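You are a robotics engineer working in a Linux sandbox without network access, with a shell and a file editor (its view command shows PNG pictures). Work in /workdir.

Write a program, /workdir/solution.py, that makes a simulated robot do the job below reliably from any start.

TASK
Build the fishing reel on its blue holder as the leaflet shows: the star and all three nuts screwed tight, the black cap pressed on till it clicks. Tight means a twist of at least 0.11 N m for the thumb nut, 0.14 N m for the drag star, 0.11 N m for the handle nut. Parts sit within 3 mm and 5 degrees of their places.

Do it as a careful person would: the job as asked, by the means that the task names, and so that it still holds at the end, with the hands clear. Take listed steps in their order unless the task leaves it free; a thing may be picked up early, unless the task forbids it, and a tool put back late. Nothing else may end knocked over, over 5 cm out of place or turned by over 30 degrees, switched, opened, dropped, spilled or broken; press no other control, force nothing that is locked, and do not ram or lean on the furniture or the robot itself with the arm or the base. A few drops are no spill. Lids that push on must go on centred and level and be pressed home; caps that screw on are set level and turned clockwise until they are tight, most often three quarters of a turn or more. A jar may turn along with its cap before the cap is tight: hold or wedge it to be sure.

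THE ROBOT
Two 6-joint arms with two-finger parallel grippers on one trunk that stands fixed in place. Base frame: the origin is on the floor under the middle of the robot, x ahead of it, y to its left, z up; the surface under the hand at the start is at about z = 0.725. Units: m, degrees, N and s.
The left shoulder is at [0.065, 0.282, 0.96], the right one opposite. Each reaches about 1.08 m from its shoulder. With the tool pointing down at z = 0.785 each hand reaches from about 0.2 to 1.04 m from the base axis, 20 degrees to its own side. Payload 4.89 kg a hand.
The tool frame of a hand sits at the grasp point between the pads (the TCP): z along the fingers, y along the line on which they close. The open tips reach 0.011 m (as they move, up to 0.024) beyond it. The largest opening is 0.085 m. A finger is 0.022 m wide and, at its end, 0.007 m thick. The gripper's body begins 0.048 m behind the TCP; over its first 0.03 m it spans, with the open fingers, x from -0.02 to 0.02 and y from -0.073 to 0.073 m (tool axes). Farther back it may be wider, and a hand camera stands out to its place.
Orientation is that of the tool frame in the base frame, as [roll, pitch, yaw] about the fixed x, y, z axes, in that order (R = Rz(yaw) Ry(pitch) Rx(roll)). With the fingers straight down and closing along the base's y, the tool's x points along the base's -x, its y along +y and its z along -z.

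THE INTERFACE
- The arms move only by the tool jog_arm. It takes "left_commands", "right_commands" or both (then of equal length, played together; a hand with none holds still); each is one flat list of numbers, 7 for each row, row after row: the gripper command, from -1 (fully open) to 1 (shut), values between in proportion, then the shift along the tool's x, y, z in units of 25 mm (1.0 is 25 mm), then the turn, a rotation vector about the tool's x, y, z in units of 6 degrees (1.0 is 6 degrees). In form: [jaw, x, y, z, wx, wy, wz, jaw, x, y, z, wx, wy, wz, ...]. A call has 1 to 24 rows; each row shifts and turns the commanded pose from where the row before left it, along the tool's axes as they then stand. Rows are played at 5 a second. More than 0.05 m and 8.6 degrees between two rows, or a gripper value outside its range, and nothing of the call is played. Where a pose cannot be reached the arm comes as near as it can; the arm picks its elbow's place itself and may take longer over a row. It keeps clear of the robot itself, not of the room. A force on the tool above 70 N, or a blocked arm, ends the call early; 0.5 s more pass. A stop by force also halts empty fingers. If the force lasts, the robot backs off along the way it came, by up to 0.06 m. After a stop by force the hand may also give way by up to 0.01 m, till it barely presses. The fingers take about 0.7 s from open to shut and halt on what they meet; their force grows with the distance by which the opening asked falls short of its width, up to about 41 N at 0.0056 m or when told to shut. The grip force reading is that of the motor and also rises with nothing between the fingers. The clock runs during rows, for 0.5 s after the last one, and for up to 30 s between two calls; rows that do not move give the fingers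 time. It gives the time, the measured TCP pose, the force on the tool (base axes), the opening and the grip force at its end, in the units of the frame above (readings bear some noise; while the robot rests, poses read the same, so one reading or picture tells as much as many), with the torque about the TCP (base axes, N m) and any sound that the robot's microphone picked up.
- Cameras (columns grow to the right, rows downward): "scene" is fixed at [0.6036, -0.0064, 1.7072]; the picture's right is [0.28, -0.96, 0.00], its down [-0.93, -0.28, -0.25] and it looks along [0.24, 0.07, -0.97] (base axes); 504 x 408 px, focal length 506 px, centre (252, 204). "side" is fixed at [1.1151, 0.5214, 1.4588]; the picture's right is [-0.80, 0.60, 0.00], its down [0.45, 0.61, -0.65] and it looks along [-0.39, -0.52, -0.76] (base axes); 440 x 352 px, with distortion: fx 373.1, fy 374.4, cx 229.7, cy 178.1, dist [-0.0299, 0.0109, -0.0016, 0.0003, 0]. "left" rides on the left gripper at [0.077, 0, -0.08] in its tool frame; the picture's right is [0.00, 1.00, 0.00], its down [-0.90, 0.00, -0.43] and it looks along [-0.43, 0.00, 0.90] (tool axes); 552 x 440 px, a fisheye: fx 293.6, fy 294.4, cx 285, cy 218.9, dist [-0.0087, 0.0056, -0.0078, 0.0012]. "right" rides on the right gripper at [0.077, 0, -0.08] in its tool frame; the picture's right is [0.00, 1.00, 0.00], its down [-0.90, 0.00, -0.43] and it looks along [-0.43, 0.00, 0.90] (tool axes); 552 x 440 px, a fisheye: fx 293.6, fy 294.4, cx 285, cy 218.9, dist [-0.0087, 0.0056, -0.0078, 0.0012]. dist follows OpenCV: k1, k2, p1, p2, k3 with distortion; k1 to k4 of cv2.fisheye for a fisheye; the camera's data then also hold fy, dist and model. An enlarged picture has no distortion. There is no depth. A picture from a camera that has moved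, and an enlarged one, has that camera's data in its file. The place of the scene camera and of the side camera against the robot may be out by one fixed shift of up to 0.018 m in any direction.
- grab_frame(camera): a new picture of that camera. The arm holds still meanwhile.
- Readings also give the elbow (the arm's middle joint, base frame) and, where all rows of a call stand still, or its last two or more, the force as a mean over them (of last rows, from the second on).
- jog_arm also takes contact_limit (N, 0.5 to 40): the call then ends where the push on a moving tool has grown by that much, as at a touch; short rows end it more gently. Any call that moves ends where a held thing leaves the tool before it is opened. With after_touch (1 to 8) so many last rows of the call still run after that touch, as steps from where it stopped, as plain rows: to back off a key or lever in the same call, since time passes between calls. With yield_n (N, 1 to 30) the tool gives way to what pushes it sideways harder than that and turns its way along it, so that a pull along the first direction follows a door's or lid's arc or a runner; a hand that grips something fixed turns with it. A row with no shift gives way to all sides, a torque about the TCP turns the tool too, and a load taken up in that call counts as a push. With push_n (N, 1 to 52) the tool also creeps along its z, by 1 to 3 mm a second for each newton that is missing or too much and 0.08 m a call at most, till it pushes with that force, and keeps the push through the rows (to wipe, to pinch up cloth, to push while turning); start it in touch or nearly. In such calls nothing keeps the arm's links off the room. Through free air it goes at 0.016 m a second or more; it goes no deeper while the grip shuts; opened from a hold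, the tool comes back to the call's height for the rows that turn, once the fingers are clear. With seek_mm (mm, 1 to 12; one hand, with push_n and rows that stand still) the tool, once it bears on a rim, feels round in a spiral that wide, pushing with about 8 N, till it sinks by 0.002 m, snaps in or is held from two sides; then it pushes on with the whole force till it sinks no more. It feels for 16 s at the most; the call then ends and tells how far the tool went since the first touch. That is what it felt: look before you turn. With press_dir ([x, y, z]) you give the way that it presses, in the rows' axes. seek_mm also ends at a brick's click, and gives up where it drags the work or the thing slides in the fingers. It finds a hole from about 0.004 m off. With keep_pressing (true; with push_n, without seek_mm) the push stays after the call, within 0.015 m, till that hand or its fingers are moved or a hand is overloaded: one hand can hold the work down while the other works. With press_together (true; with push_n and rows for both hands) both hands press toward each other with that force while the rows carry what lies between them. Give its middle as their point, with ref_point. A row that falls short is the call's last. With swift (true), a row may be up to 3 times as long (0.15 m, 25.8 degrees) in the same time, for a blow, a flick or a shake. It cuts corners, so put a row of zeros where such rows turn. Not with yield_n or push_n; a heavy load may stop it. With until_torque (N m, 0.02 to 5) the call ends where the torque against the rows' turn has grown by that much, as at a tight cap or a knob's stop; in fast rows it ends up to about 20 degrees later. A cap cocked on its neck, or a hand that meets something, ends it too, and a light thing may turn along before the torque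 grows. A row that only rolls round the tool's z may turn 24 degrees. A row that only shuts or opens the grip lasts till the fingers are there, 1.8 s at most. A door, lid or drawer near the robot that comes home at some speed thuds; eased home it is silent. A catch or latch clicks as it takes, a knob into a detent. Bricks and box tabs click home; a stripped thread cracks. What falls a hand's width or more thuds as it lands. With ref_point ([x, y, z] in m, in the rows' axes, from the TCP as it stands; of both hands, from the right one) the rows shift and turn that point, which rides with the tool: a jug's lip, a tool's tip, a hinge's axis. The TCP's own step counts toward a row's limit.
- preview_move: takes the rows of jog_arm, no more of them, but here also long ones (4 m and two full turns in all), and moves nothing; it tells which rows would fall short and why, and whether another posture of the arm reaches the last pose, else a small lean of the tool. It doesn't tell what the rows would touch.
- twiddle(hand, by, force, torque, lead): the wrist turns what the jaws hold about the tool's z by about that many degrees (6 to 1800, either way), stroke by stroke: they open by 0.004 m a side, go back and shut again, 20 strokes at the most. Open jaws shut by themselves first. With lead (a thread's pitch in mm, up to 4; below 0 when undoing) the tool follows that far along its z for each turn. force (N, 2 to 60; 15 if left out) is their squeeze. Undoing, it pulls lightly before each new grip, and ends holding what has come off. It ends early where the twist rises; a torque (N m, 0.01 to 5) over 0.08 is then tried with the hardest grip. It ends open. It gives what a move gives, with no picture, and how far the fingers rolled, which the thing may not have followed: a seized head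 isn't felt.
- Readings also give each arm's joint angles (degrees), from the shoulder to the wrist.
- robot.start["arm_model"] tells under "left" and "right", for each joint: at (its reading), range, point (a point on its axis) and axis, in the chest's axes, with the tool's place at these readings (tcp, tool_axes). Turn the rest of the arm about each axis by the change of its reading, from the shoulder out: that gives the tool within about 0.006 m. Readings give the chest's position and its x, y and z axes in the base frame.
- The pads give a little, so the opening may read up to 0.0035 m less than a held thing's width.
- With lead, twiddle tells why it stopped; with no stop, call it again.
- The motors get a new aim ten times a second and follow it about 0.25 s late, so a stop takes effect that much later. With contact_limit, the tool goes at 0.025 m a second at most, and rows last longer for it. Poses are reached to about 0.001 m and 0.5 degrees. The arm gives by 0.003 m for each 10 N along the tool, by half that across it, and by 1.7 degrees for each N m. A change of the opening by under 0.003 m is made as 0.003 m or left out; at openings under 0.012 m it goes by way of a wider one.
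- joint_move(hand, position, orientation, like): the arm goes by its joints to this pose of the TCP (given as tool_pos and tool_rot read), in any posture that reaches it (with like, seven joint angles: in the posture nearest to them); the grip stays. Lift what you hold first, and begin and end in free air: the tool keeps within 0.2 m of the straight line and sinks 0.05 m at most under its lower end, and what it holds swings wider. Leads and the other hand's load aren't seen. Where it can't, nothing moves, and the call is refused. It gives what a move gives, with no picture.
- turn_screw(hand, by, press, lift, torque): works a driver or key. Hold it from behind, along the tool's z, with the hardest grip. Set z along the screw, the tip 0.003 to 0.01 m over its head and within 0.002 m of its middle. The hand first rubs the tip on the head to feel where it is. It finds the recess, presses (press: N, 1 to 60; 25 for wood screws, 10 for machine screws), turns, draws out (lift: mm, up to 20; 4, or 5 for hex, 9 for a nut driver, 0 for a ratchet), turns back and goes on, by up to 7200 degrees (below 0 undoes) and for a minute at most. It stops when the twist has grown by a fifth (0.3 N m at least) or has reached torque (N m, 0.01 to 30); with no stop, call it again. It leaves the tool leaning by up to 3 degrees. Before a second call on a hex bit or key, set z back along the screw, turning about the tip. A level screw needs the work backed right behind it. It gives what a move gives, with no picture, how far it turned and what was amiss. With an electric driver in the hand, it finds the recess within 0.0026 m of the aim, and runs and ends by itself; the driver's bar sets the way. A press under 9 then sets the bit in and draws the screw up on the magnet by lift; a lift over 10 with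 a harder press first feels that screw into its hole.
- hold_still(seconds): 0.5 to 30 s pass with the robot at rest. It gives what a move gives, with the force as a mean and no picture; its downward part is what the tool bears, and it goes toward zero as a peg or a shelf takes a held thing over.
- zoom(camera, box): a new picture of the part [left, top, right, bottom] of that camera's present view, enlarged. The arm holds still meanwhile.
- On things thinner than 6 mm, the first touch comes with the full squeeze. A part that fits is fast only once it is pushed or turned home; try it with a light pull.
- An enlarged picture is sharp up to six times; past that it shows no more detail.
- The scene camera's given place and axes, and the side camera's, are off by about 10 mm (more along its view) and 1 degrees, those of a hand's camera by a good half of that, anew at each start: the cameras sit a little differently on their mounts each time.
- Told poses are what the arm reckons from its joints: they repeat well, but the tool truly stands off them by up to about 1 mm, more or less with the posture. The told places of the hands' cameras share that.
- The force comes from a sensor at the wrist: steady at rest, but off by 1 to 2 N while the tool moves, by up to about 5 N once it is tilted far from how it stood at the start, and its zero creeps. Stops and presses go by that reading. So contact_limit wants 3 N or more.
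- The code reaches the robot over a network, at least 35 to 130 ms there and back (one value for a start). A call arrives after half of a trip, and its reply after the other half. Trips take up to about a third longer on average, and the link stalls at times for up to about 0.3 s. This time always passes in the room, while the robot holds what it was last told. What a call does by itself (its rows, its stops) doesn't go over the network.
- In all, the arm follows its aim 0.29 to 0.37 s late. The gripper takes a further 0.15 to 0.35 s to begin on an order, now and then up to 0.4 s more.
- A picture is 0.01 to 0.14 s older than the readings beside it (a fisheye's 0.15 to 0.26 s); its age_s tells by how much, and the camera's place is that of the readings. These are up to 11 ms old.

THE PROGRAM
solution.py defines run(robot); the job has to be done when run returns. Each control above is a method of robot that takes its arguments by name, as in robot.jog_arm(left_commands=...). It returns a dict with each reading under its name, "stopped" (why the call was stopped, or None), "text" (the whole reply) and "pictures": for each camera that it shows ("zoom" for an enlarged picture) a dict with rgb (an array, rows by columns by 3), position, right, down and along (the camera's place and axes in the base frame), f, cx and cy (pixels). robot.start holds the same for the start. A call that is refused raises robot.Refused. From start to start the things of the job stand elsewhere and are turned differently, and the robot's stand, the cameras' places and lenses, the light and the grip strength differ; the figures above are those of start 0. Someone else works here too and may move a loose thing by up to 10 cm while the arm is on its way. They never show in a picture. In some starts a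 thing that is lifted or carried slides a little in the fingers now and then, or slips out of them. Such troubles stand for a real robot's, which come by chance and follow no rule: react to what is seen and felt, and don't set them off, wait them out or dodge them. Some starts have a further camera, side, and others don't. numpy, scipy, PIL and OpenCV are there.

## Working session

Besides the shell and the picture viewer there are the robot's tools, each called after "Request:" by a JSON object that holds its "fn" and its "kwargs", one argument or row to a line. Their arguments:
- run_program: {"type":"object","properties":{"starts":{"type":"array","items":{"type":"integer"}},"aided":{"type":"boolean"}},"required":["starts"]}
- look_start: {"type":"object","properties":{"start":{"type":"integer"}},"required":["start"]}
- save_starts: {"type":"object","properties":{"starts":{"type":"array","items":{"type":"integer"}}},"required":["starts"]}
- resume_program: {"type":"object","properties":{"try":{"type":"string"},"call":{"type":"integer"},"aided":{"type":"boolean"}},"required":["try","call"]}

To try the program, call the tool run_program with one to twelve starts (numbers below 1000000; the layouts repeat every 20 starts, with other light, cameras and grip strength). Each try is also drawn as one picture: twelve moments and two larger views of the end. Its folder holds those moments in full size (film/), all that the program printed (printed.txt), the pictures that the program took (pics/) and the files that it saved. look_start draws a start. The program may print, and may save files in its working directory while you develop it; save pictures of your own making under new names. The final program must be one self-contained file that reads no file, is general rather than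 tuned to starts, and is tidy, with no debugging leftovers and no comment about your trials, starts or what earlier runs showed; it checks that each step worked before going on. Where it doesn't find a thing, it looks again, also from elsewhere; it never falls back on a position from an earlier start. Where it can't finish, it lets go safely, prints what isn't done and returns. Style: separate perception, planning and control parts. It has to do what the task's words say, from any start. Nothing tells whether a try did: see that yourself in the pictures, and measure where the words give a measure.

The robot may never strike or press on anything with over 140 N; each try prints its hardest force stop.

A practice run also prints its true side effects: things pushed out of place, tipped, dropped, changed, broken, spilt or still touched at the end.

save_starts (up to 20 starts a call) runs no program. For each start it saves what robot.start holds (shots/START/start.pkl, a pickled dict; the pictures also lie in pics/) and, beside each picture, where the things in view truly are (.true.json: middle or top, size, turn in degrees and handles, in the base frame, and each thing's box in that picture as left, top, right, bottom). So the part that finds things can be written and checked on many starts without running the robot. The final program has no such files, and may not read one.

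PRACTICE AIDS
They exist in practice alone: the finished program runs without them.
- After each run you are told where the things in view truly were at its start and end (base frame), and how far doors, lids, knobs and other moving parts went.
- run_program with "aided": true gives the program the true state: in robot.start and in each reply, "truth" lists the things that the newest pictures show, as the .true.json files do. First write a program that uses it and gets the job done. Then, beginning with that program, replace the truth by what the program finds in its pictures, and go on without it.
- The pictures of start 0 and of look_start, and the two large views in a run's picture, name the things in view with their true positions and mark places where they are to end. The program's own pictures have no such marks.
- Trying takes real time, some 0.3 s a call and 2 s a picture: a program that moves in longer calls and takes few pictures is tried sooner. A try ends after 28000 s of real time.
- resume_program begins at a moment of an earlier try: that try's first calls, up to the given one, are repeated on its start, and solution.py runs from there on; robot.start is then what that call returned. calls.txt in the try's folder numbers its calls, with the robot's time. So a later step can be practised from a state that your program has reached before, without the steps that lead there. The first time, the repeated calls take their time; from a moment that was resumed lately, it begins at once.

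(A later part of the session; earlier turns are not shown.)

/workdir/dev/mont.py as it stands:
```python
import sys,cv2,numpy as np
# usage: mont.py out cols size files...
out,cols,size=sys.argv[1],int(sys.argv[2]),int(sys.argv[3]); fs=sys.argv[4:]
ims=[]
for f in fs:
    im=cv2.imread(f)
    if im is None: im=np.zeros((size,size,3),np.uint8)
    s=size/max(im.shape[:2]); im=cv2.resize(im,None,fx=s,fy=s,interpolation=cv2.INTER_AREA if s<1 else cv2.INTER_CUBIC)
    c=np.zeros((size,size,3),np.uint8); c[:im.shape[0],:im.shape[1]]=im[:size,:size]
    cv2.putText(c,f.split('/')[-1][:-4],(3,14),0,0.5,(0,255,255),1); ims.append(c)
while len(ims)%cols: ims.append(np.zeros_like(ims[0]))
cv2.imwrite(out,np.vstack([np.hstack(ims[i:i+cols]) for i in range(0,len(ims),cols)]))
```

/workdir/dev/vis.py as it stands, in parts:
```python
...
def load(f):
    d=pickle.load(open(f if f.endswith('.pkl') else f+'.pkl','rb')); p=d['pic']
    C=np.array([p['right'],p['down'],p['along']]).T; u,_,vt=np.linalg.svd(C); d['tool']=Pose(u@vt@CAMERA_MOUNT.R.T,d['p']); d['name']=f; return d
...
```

View /workdir/tmp/leafrow2.png

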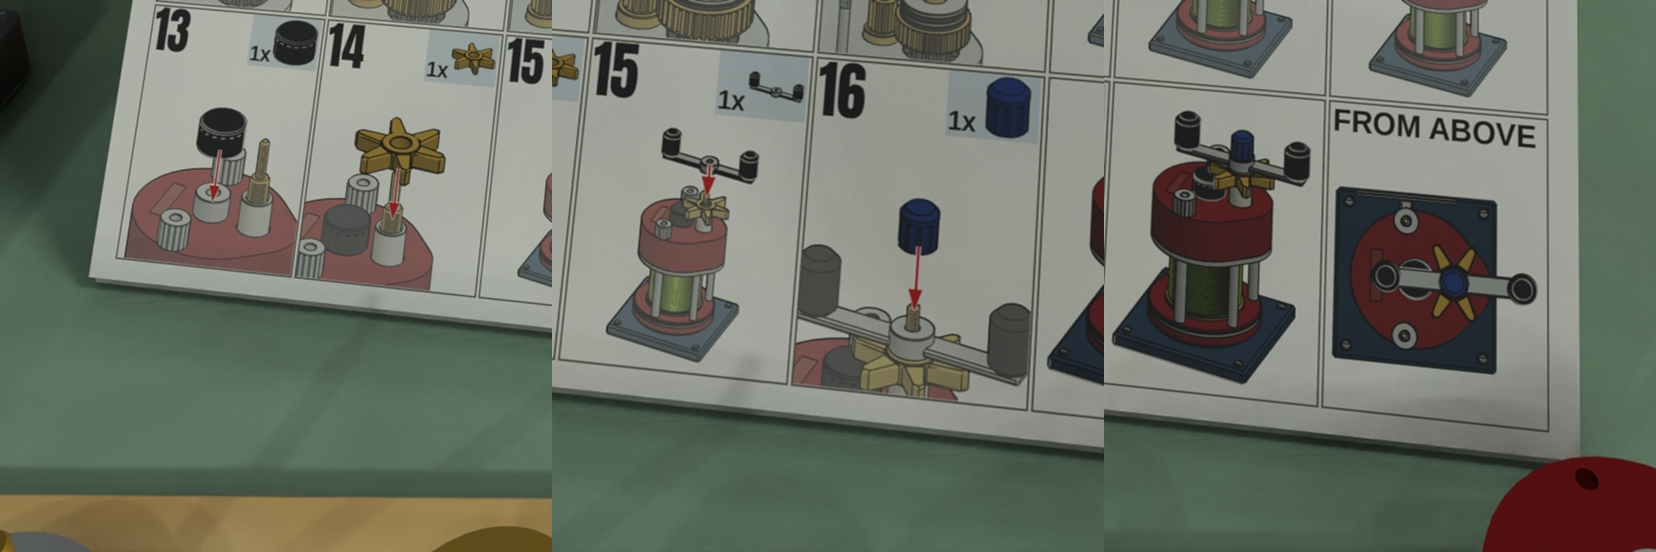

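```bash
cd /workdir; ls runs/006_start0 | head -60; R=runs/013_start6; python3 dev/mont.py tmp/m.png 4 400 $R/s_left_00.png $R/s_left_01.png $R/s_left_11.png $R/s_right_00.png $R/s_right_01.png $R/s_right_11.png $R/h_left_0.png $R/h_right_1.png $R/10_cover_over.png $R/11_nut_over.png $R/12_cap_done.png $R/13_star_grip.png
```

```text
calls.txt
cover_60.pkl
cover_60.png
cover_top.pkl
cover_top.png
crank_60.pkl
crank_60.png
crank_top.pkl
crank_top.png
film
film.png
gear_65.pkl
gear_65.png
gear_top.pkl
gear_top.png
h_45.pkl
h_45.png
h_72.pkl
h_72.png
h_side.pkl
h_side.png
pics
pin_45.pkl
pin_45.png
plate_70.pkl
plate_70.png
plate_top.pkl
plate_top.png
printed.txt
solution.py
spool_60.pkl
spool_60.png
star_60.pkl
star_60.png
star_top.pkl
star_top.png
wash_65.pkl
wash_65.png
wash_top.pkl
wash_top.png
```

View /workdir/tmp/m.png

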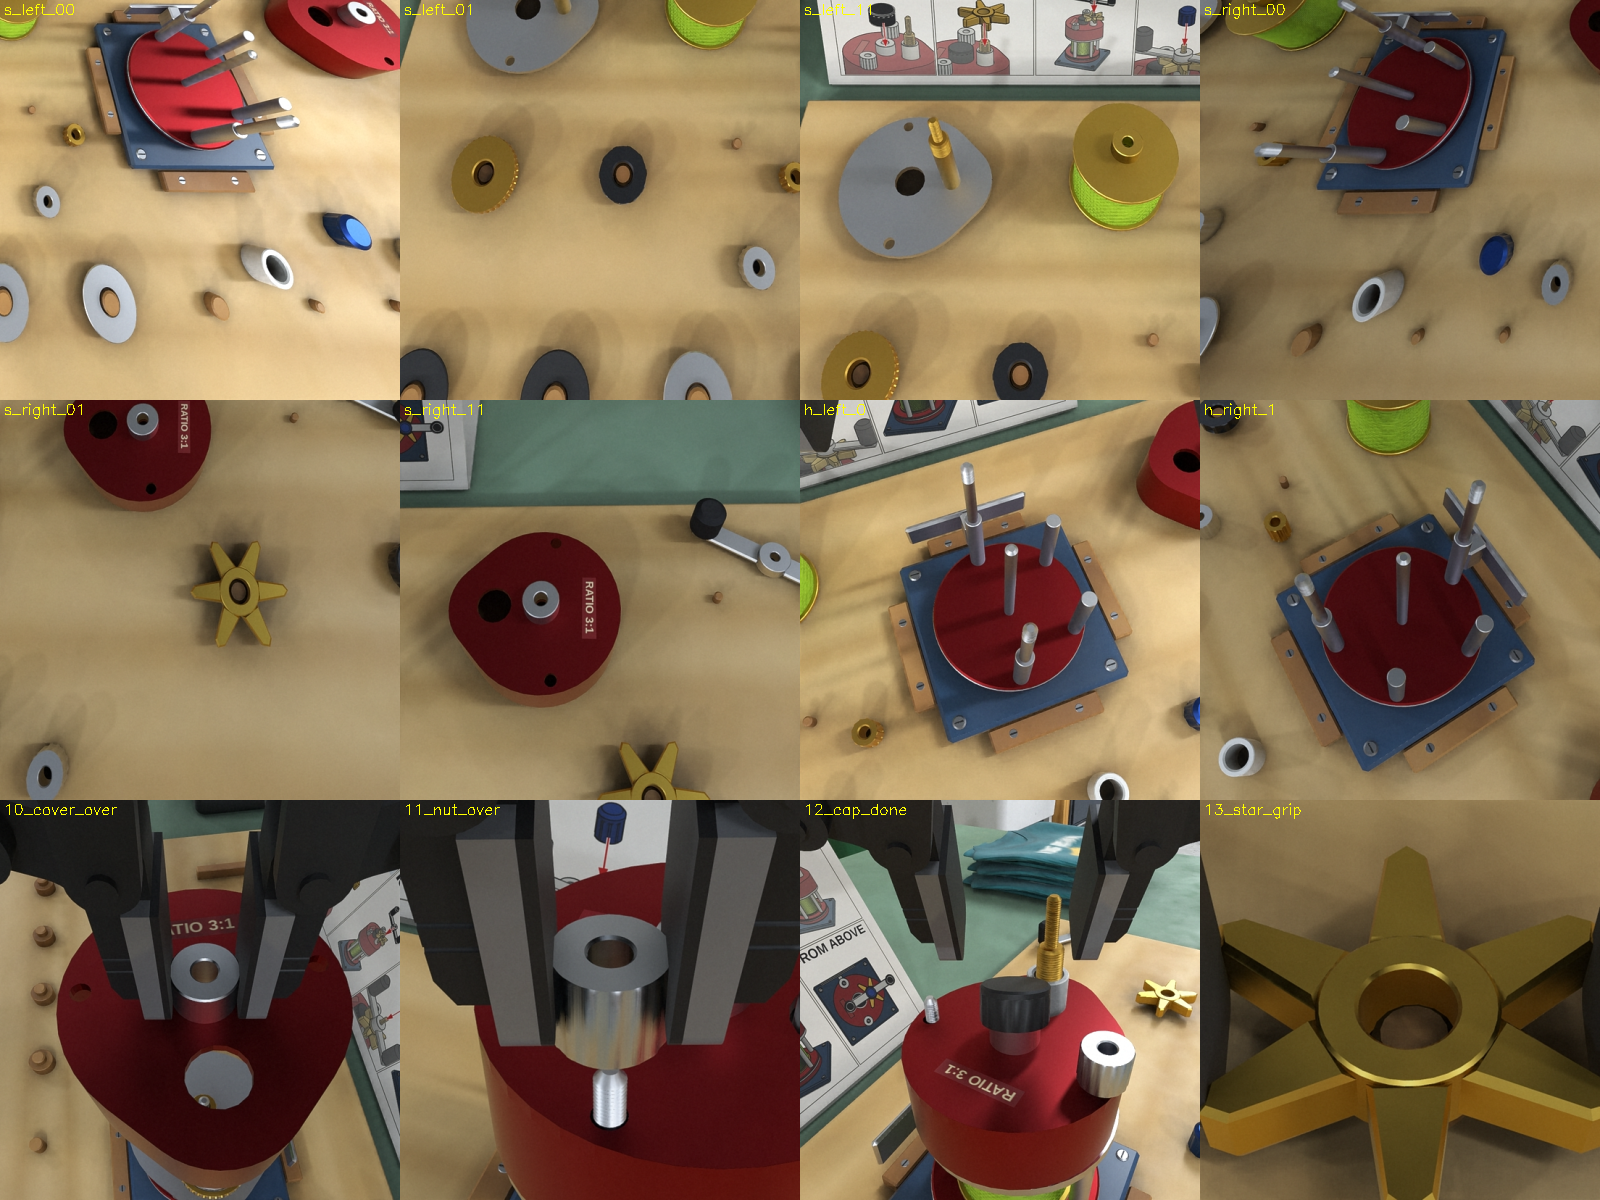

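```bash
cd /workdir; for s in 4 9; do grep -n -A9 "== 1 plate" runs/013_start$s/printed.txt | cut -c1-330 | head -24; done; sed -n '102,109p;120,146p' runs/013_start6/printed.txt | cut -c1-250
```

```text
14:== 1 plate left lean 0 pickheading -10 place -10 drop 0.0
15-down           t=92/89 p=[850.1 321.  809.2] d=[ 0.1  0.  -0.4] a=0.2 F=[ 0.  -0.1  0.4] T=[ 0.01 -0.01  0.  ] w=18.7 g=0.0  
16-grip           t=93/91 p=[850.1 321.  809.2] d=[ 0.1  0.  -0.4] a=0.2 F=[ 0.3 -0.3  0.3] T=[-0.01  0.    0.02] w=9.7 g=31.7  
17-lift           t=94/94 p=[849.7 321.3 834.2] d=[-0.3  0.3 -0.4] a=0.2 F=[-0.1  0.1 -1.5] T=[-0.03 -0.02  0.  ] w=9.7 g=31.9  
18-over           t=96/96 p=[832.1 249.  967.7] d=[ 0.1 -0.3 -0.3] a=0.1 F=[-0.3 -0.1 -0.4] T=[ 0.01 -0.05  0.01] w=0.0 g=25.8  
19-   inhand [  24.5   21.5 -172.2] tilt 10 yaw 38 SLIP
20-LOST plate
21-   now [([0.859, 0.292, 0.783], 10, [0.733, 0.832])]
22:== 1 plate left lean 0 pickheading 0 place -38 drop 0.0
23-down           t=110/110 p=[872.2 275.3 795.1] d=[ 0.6 -0.5 -0.5] a=0.2 F=[-0.2 -0.3  0.1] T=[ 0.03 -0.03  0.01] w=18.5 g=0.1  
24-grip           t=112/113 p=[872.9 276.3 799.4] d=[1.3 0.5 3.8] a=0.8 F=[0.  1.3 7.5] T=[0.39 0.03 0.  ] w=9.9 g=31.5  
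25-lift           t=113/117 p=[872.8 275.4 820.6] d=[ 1.2 -0.4 -0. ] a=0.2 F=[-0.4 -0.3 -1.5] T=[ 0.03 -0.08 -0.01] w=9.7 g=32.0  
26-over           t=116/121 p=[790.7  75.8 923.6] d=[ 0.7 -0.2 -0.5] a=0.2 F=[ 0.1  0.2 -0.6] T=[-0.05 -0.01  0.01] w=9.7 g=31.4  
27-   inhand [-2.9  0.8  5.1] tilt 3 yaw 5 SLIP
28-in 40.2        t=119/128 p=[793.6  75.4 906.8] d=[0. 0. 0.] a=0.0 F=[-0.1 -0.5  0.5] T=[ 0.03 -0.12  0.  ] w=9.7 g=32.3 stopped in row 5 (left hand): the force on the tool changed by as much as was asked; the commanded pose now li 
29-in 40.0        t=120/134 p=[793.4  75.2 906.6] d=[0. 0. 0.] a=0.0 F=[-0.3 -0.3  0.5] T=[ 0.03 -0.1   0.  ] w=9.7 g=31.4 stopped in row 3 (left hand): the force on the tool changed by as much as was asked; the commanded pose now li 
30-in 39.9        t=121/140 p=[793.5  75.1 906.5] d=[0. 0. 0.] a=0.0 F=[ 0.1 -0.1  1.5] T=[ 0.1  -0.13 -0.01] w=9.7 g=32.0 stopped in row 4 (left hand): the force on the tool changed by as much as was asked; the commanded pose now li 
31-STUCK
12:== 1 plate left lean 0 pickheading -20 place -20 drop 0.0
13-down           t=103/110 p=[848.3 221.2 809.6] d=[-1.7  0.2 -0. ] a=0.3 F=[-0.3  0.5 -0.4] T=[-0.07 -0.07  0.01] w=18.9 g=0.0  
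14-grip           t=104/113 p=[848.3 221.3 809.6] d=[-1.7  0.3 -0. ] a=0.2 F=[-1.   0.4  0.1] T=[-0.07 -0.13  0.  ] w=9.6 g=40.9  
15-lift           t=106/116 p=[848.1 221.2 835.1] d=[-1.9  0.2  0.5] a=0.2 F=[-0.1  0.2 -0.9] T=[-0.02 -0.02 -0.01] w=10.0 g=0.1  
16-over           t=108/120 p=[815.8  85.9 967.7] d=[-0.2 -0.3 -0.2] a=0.1 F=[-0.2 -0.1  0.3] T=[ 0.03 -0.04  0.01] w=0.0 g=33.2  
17-   inhand [ 134.6   48.3 -230.2] tilt 130 yaw 7 SLIP
18-LOST plate
19-   now [([0.951, 0.155, 0.736], 130, [0.675, 0.797])]
20-
21-
== 11 nut right lean 15 pickheading 30 place 20 drop 0.0
down           t=300/443 p=[718.9 110.7 766.3] d=[-0.6 -0.3 -0.3] a=0.3 F=[ 0.4 -0.6 -0.7] T=[0.1  0.   0.01] w=26.7 g=0.1  
grip           t=301/448 p=[718.9 110.7 766.4] d=[-0.6 -0.3 -0.2] a=0.3 F=[ 0.5 -0.5 -0.7] T=[ 0.08 -0.02 -0.01] w=14.8 g=33.3  
lift           t=302/451 p=[718.8 111.  791.2] d=[-0.7  0.  -0.4] a=0.2 F=[ 0.1 -0.4 -1.3] T=[ 0.1  -0.06 -0.05] w=14.8 g=34.2  
over           t=305/454 p=[751.9   4.1 890.3] d=[-0.9 -0.4 -0.8] a=0.1 F=[ 0.5 -0.7 -0.9] T=[0.11 0.   0.  ] w=14.8 g=33.7  
   inhand [0.3 0.5 0.3] tilt 1 yaw -3 
in 3.5         t=307/460 p=[751.9   4.2 877.1] d=[0. 0. 0.] a=0.0 F=[ 0.5 -0.9 -0.5] T=[0.12 0.01 0.02] w=14.8 g=33.7 stopped in row 5 (right hand): the force on the tool changed by as much as was asked; the commanded pose now l 
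push 3.4       t=308/467 p=[751.9   4.2 877. ] d=[0.  0.  2.9] a=0.1 F=[ 0.1 -1.3  4.6] T=[0.1  0.09 0.02] w=14.8 g=33.2  
   turned -116.30000000000001 stopped in row 16 (right hand): the torque grew by the amount asked; the commanded pose is now the measured one
more           t=417/1076 p=[748.5  12.3 876.5] d=[ 0.2 -1.3  0.1] a=0.4 F=[ 6.6 -1.3  0.4] T=[ 0.04 -0.15  0.04] w=14.8 g=33.9  
   turned -140.2
open           t=419/1085 p=[748.3  12.3 876.8] d=[-0.  -1.3  0.4] a=0.6 F=[ 0.3 -0.2  0.4] T=[ 0.02  0.   -0.02] w=24.9 g=0.1  
up             t=420/1086 p=[746.9  13.1 926.4] d=[-1.4 -0.5  0. ] a=0.2 F=[ 0.1  0.3 -0.2] T=[-0.08 -0.02 -0.04] w=24.9 g=0.1  
== 12 cap left lean 28 pickheading -40 place -60 drop 0.0
down           t=432/1095 p=[ 760.5 -296.1  766.9] d=[-2.7  0.  -0.6] a=0.3 F=[0.3 0.3 0.3] T=[-0.04  0.04  0.01] w=33.1 g=0.1  
grip           t=433/1101 p=[ 760.6 -296.1  767.1] d=[-2.6  0.  -0.4] a=0.3 F=[0.4 0.6 0.7] T=[-0.09  0.07 -0.01] w=24.1 g=33.9  
lift           t=434/1107 p=[ 760.4 -296.   791.2] d=[-2.8  0.1 -1.3] a=0.3 F=[ 0.7  0.8 -0.3] T=[-0.12  0.07 -0.04] w=24.1 g=34.2  
over           t=440/1114 p=[784.2   6.2 892.4] d=[-2.  -0.4 -0.1] a=0.2 F=[ 0.8  0.8 -0.1] T=[-0.13  0.08 -0.05] w=24.1 g=34.0  
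   inhand [ 0.9 -1.6  1.1] tilt 0 yaw 0 
in 7.3         t=442/1124 p=[784.5   6.1 883.8] d=[0. 0. 0.] a=0.0 F=[0.2 0.8 0.7] T=[-0.09  0.01  0.  ] w=24.1 g=33.6 stopped in row 5 (left hand): the force on the tool changed by as much as was asked; the commanded pose now li 
press10 7.1    t=444/1143 p=[784.8   5.9 883.6] d=[0. 0. 0.] a=0.0 F=[-0.7  0.9 11. ] T=[-0.12  0.09 -0.01] w=24.1 g=34.4  
press20 2.4    t=446/1161 p=[785.    4.7 878.9] d=[0. 0. 0.] a=0.0 F=[-2.2 -0.7 19.2] T=[-0.24 -0.06 -0.06] w=24.1 g=33.3  
press30 -0.9   t=448/1182 p=[784.7   4.9 875.6] d=[0. 0. 0.] a=0.0 F=[-3.6 -2.3 28. ] T=[-0.37  0.02 -0.15] w=24.1 g=33.4  
press40 -3.1   t=450/1223 p=[784.9   5.  873.4] d=[0. 0. 0.] a=0.0 F=[-2.6 -1.9 40. ] T=[-0.52  0.09 -0.15] w=23.5 g=34.1  
open           t=452/1246 p=[785.8   5.4 873.8] d=[0.9 0.4 0.4] a=0.4 F=[0.5 0.6 0. ] T=[-0.09  0.06 -0.04] w=32.5 g=0.0  
MISMATCH [  0.2   0.1 -22.2] 1.8753865700006747 time: 453.5|left_tool_pos: [0.7851, 0.0051, 0.9028]|left_tool_rot: [179.8, 27.8, 119.9]|left_wrist_force: [0.1, 0.9, 0.0]|left_wrist_torque: [-0.14, 0.01, -0.04]|left_width: 0.0328|left_finger_force: 0.
up             t=454/1247 p=[785.1   5.1 902.8] d=[0. 0. 0.] a=0.0 F=[0.1 0.9 0. ] T=[-0.14  0.01 -0.04] w=32.8 g=0.0  
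== 13 star right lean 0 pickheading 30 place 60 drop 0.0
down           t=463/1256 p=[ 757.9 -204.7  763.5] d=[-2.1  0.3 -0. ] a=0.4 F=[-0.2 -0.5  0. ] T=[ 0.07 -0.04 -0.03] w=58.9 g=0.2  
grip           t=465/1272 p=[ 758.  -205.5  763.7] d=[-2.  -0.5  0.2] a=0.3 F=[ 0.3 -2.9  0.3] T=[-0.05 -0.02 -0.03] w=42.9 g=33.7  
lift           t=466/1279 p=[ 758.1 -204.6  788.2] d=[-1.9  0.4 -0.3] a=0.3 F=[ 0.3 -0.1 -0.5] T=[ 0.01  0.03 -0.06] w=42.9 g=33.9  
over           t=470/1282 p=[788.4 -24.4 919.5] d=[-1.6 -0.4  1. ] a=0.5 F=[ 0.1 -0.3 -0.1] T=[ 0.05 -0.01 -0.03] w=42.9 g=33.8  
   inhand [-0.3  0.3  0. ] tilt 0 yaw 0 
LOST star
   now []
```

```bash
cd /workdir; sed -n '236,252p' runs/013_start6/calls.txt | cut -c1-200; python3 dev/mont.py tmp/m.png 4 400 runs/006_start0/{crank_60,crank_top,star_60,h_side,plate_70,cover_60,spool_60,wash_65}.png
```

```text
236 285.4 s jog_arm
237 286.2 s jog_arm
238 286.3 s zoom
239 286.4 s zoom
240 290.5 s jog_arm
241 292.1 s jog_arm
242 293.2 s jog_arm
243 293.3 s zoom
244 296.3 s jog_arm
245 297.2 s jog_arm
246 297.2 s zoom
247 298.2 s jog_arm
248 299.5 s jog_arm
249 301.0 s jog_arm
250 301.0 s zoom
251 302.1 s jog_arm
252 304.2 s jog_arm
```

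View /workdir/tmp/m.png

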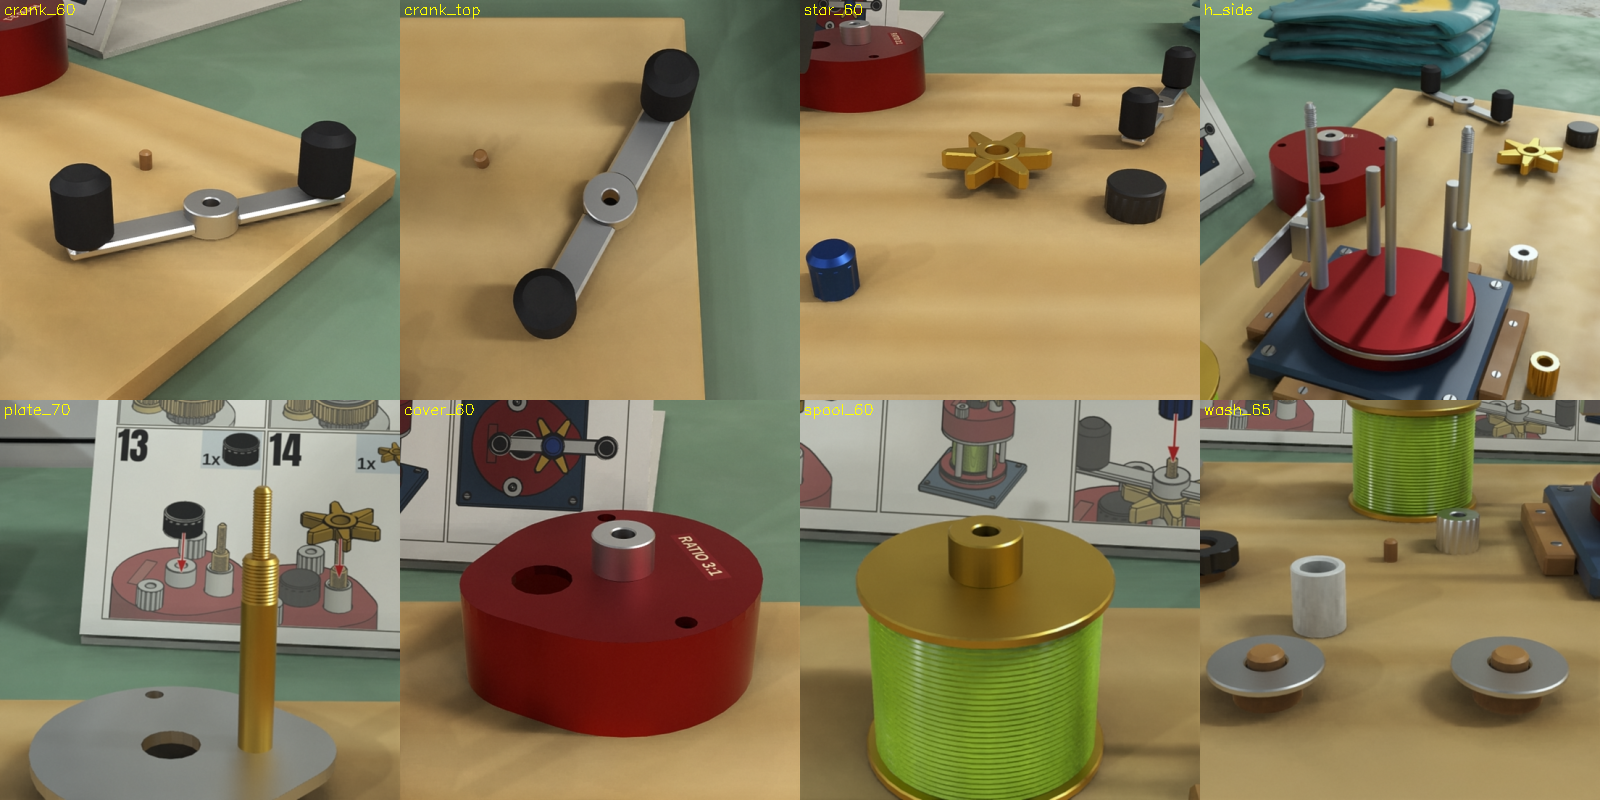

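```bash
cd /workdir; grep -rho "stopped in row.*" runs/0{09,10,12,13}*/printed.txt | sed 's/row [0-9]*/row N/; s/left\|right/X/' | cut -c1-260 | sort | uniq -c | sort -rn | head; grep -h MISMATCH runs/013_start6/printed.txt | cut -c1-1200 | tail -1 | rev | cut -c1-600 | rev; python3 - <<'E'
import pickle,glob,numpy as np
for s in [0,1,2,3,4,5,6,7,8,9,10,11,12,13,14,15,16,17,18,19,20,21,26,49,106]:
    d=pickle.load(open(f'shots/{s}/start.pkl','rb')); p=d['pictures']['scene']
    print(s,np.round(p['position'],2),np.round(p['along'],2),round(p['f']),p['rgb'].shape,'dist' in p, 'side' in d['pictures'], d['left_tool_pos'],d['right_tool_pos'])
E
```

```text
     15 stopped in row N (X hand): the force on the tool changed by as much as was asked; the commanded pose now l 
     13 stopped in row N (X hand): the force on the tool changed by as much as was asked; the commanded pose now li 
      4 stopped in row N (X hand): the force on the tool changed by as much as was asked; the commanded pose now  
      2 stopped in row N (X hand): the force on the tool changed by as much as was asked; the commanded pose now li ["stopped in row 3 (left hand): the force on the tool changed by as much as was asked; the commanded pose now lies on the row's line, as far along as th
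      1 stopped in row N (X hand): the torque grew by the amount asked; the commanded pose is now the measured one
      1 stopped in row N (X hand): the torque grew by the amount asked; the commanded pose is now the measured on 
      1 stopped in row N (X hand): the force on the tool changed by as much as was asked; the commanded pose now li ["stopped in row 8 (left hand): the force on the tool changed by as much as was asked; the commanded pose now lies on the row's line, as far along as th
      1 stopped in row N (X hand): the force on the tool changed by as much as was asked; the commanded pose now li ["stopped in row 6 (left hand): the force on the tool changed by as much as was asked; the commanded pose now lies on the row's line, as far along as th
      1 stopped in row N (X hand): the force on the tool changed by as much as was asked; the commanded pose now li ["stopped in row 5 (left hand): the force on the tool changed by as much as was asked; the commanded pose now lies on the row's line, as far along as th
      1 stopped in row N (X hand): the force on the tool changed by as much as was asked; the commanded pose now li ["stopped in row 4 (left hand): the force on the tool changed by as much as was asked; the commanded pose now lies on the row's line, as far along as th
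0 [ 0.6  -0.01  1.71] [ 0.24  0.07 -0.97] 506 (408, 504, 3) False True [0.6853, 0.3061, 0.985] [0.6047, -0.1313, 1.0117]
1 [0.43 0.05 1.73] [ 0.3  -0.06 -0.95] 560 (408, 504, 3) False True [0.5569, 0.2266, 1.0366] [0.5864, -0.2548, 1.0367]
2 [0.49 0.   1.71] [ 0.27 -0.01 -0.96] 546 (408, 504, 3) False True [0.5389, 0.3185, 1.0101] [0.5368, -0.1621, 1.0031]
3 [ 0.48 -0.03  1.67] [ 0.31 -0.09 -0.95] 457 (408, 504, 3) False True [0.5439, 0.1339, 1.0334] [0.6328, -0.4274, 1.0534]
4 [ 0.6  -0.2   1.65] [ 0.17  0.32 -0.93] 528 (408, 504, 3) False True [0.5594, 0.3164, 1.0186] [0.5444, -0.1332, 1.0363]
5 [ 0.6  -0.12  1.71] [ 0.2   0.15 -0.97] 560 (408, 504, 3) False True [0.5166, 0.3061, 0.9821] [0.6147, -0.2408, 1.043]
6 [ 0.51 -0.    1.73] [ 0.2   0.02 -0.98] 553 (408, 504, 3) False True [0.6097, 0.2429, 1.0546] [0.5911, -0.2344, 1.0217]
7 [0.62 0.17 1.72] [ 0.19 -0.28 -0.94] 522 (408, 504, 3) False True [0.5191, 0.2119, 1.063] [0.505, -0.2435, 1.0766]
8 [ 0.61 -0.09  1.73] [ 0.17  0.01 -0.99] 482 (408, 504, 3) False True [0.5333, 0.173, 1.0608] [0.6017, -0.2259, 1.0138]
9 [0.53 0.11 1.73] [ 0.2  -0.11 -0.97] 514 (408, 504, 3) False True [0.5932, 0.299, 1.0749] [0.6215, -0.2779, 1.0053]
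10 [0.46 0.02 1.71] [ 0.29 -0.02 -0.96] 560 (408, 504, 3) False True [0.6393, 0.2972, 1.082] [0.5363, -0.1633, 1.0552]
11 [ 0.39 -0.06  1.65] [ 0.37  0.01 -0.93] 499 (408, 504, 3) False True [0.6203, 0.2186, 0.9882] [0.6703, -0.3128, 1.0398]
12 [ 0.53 -0.1   1.73] [ 0.25  0.14 -0.96] 488 (408, 504, 3) False True [0.6863, 0.2995, 1.0178] [0.5881, -0.1831, 0.9975]
13 [0.43 0.08 1.68] [ 0.34 -0.13 -0.93] 557 (408, 504, 3) False True [0.5266, 0.1919, 1.0718] [0.5534, -0.231, 1.0573]
14 [0.63 0.05 1.74] [ 0.19  0.01 -0.98] 536 (408, 504, 3) False True [0.5651, 0.2556, 1.0144] [0.5431, -0.139, 1.018]
15 [ 0.47 -0.15  1.65] [ 0.36  0.04 -0.93] 545 (408, 504, 3) False True [0.6191, 0.196, 1.0827] [0.5716, -0.3711, 1.089]
16 [ 0.52 -0.02  1.67] [ 0.33 -0.1  -0.94] 509 (408, 504, 3) False True [0.6315, 0.1755, 1.0692] [0.6009, -0.3142, 1.0753]
17 [ 0.61 -0.08  1.7 ] [ 0.18 -0.01 -0.98] 459 (408, 504, 3) False True [0.5344, 0.1692, 1.0374] [0.6777, -0.3359, 1.0518]
18 [0.67 0.11 1.7 ] [ 0.04 -0.16 -0.99] 472 (408, 504, 3) False True [0.546, 0.253, 1.0811] [0.6644, -0.2882, 1.0318]
19 [0.52 0.21 1.71] [ 0.24 -0.11 -0.96] 545 (408, 504, 3) False True [0.5951, 0.4129, 1.0836] [0.5358, -0.1649, 1.0861]
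20 [0.5  0.03 1.69] [ 0.33  0.01 -0.95] 560 (408, 504, 3) False True [0.5577, 0.3518, 1.0207] [0.532, -0.1754, 0.9893]
21 [ 0.53 -0.02  1.75] [ 0.16  0.01 -0.99] 519 (408, 504, 3) False True [0.6459, 0.2357, 1.0138] [0.5323, -0.1754, 1.0645]
26 [ 0.75 -0.09  1.75] [-0.01  0.05 -1.  ] 508 (408, 504, 3) False True [0.6632, 0.2838, 1.0151] [0.6814, -0.173, 0.9821]
49 [ 0.54 -0.2   1.72] [ 0.24  0.26 -0.93] 560 (408, 504, 3) False True [0.5591, 0.2918, 1.0671] [0.5121, -0.2269, 1.0208]
106 [0.7  0.08 1.77] [-0.   -0.03 -1.  ] 536 (408, 504, 3) False True [0.6095, 0.341, 1.0636] [0.6876, -0.2233, 1.006]bash: rev: command not found
bash: rev: command not found
```

```bash
cd /workdir; python3 dev/mont.py tmp/m.png 4 400 shots/{1,3,5,7,8,11,14,15,16,17,19,21}/pics/000_scene.png; ls shots/1 shots/1/pics
```

```text
shots/1:
pics
start.pkl

shots/1/pics:
000_left.json
000_left.png
000_left.true.json
000_right.json
000_right.png
000_right.true.json
000_scene.json
000_scene.png
000_scene.true.json
000_side.json
000_side.png
000_side.true.json
```

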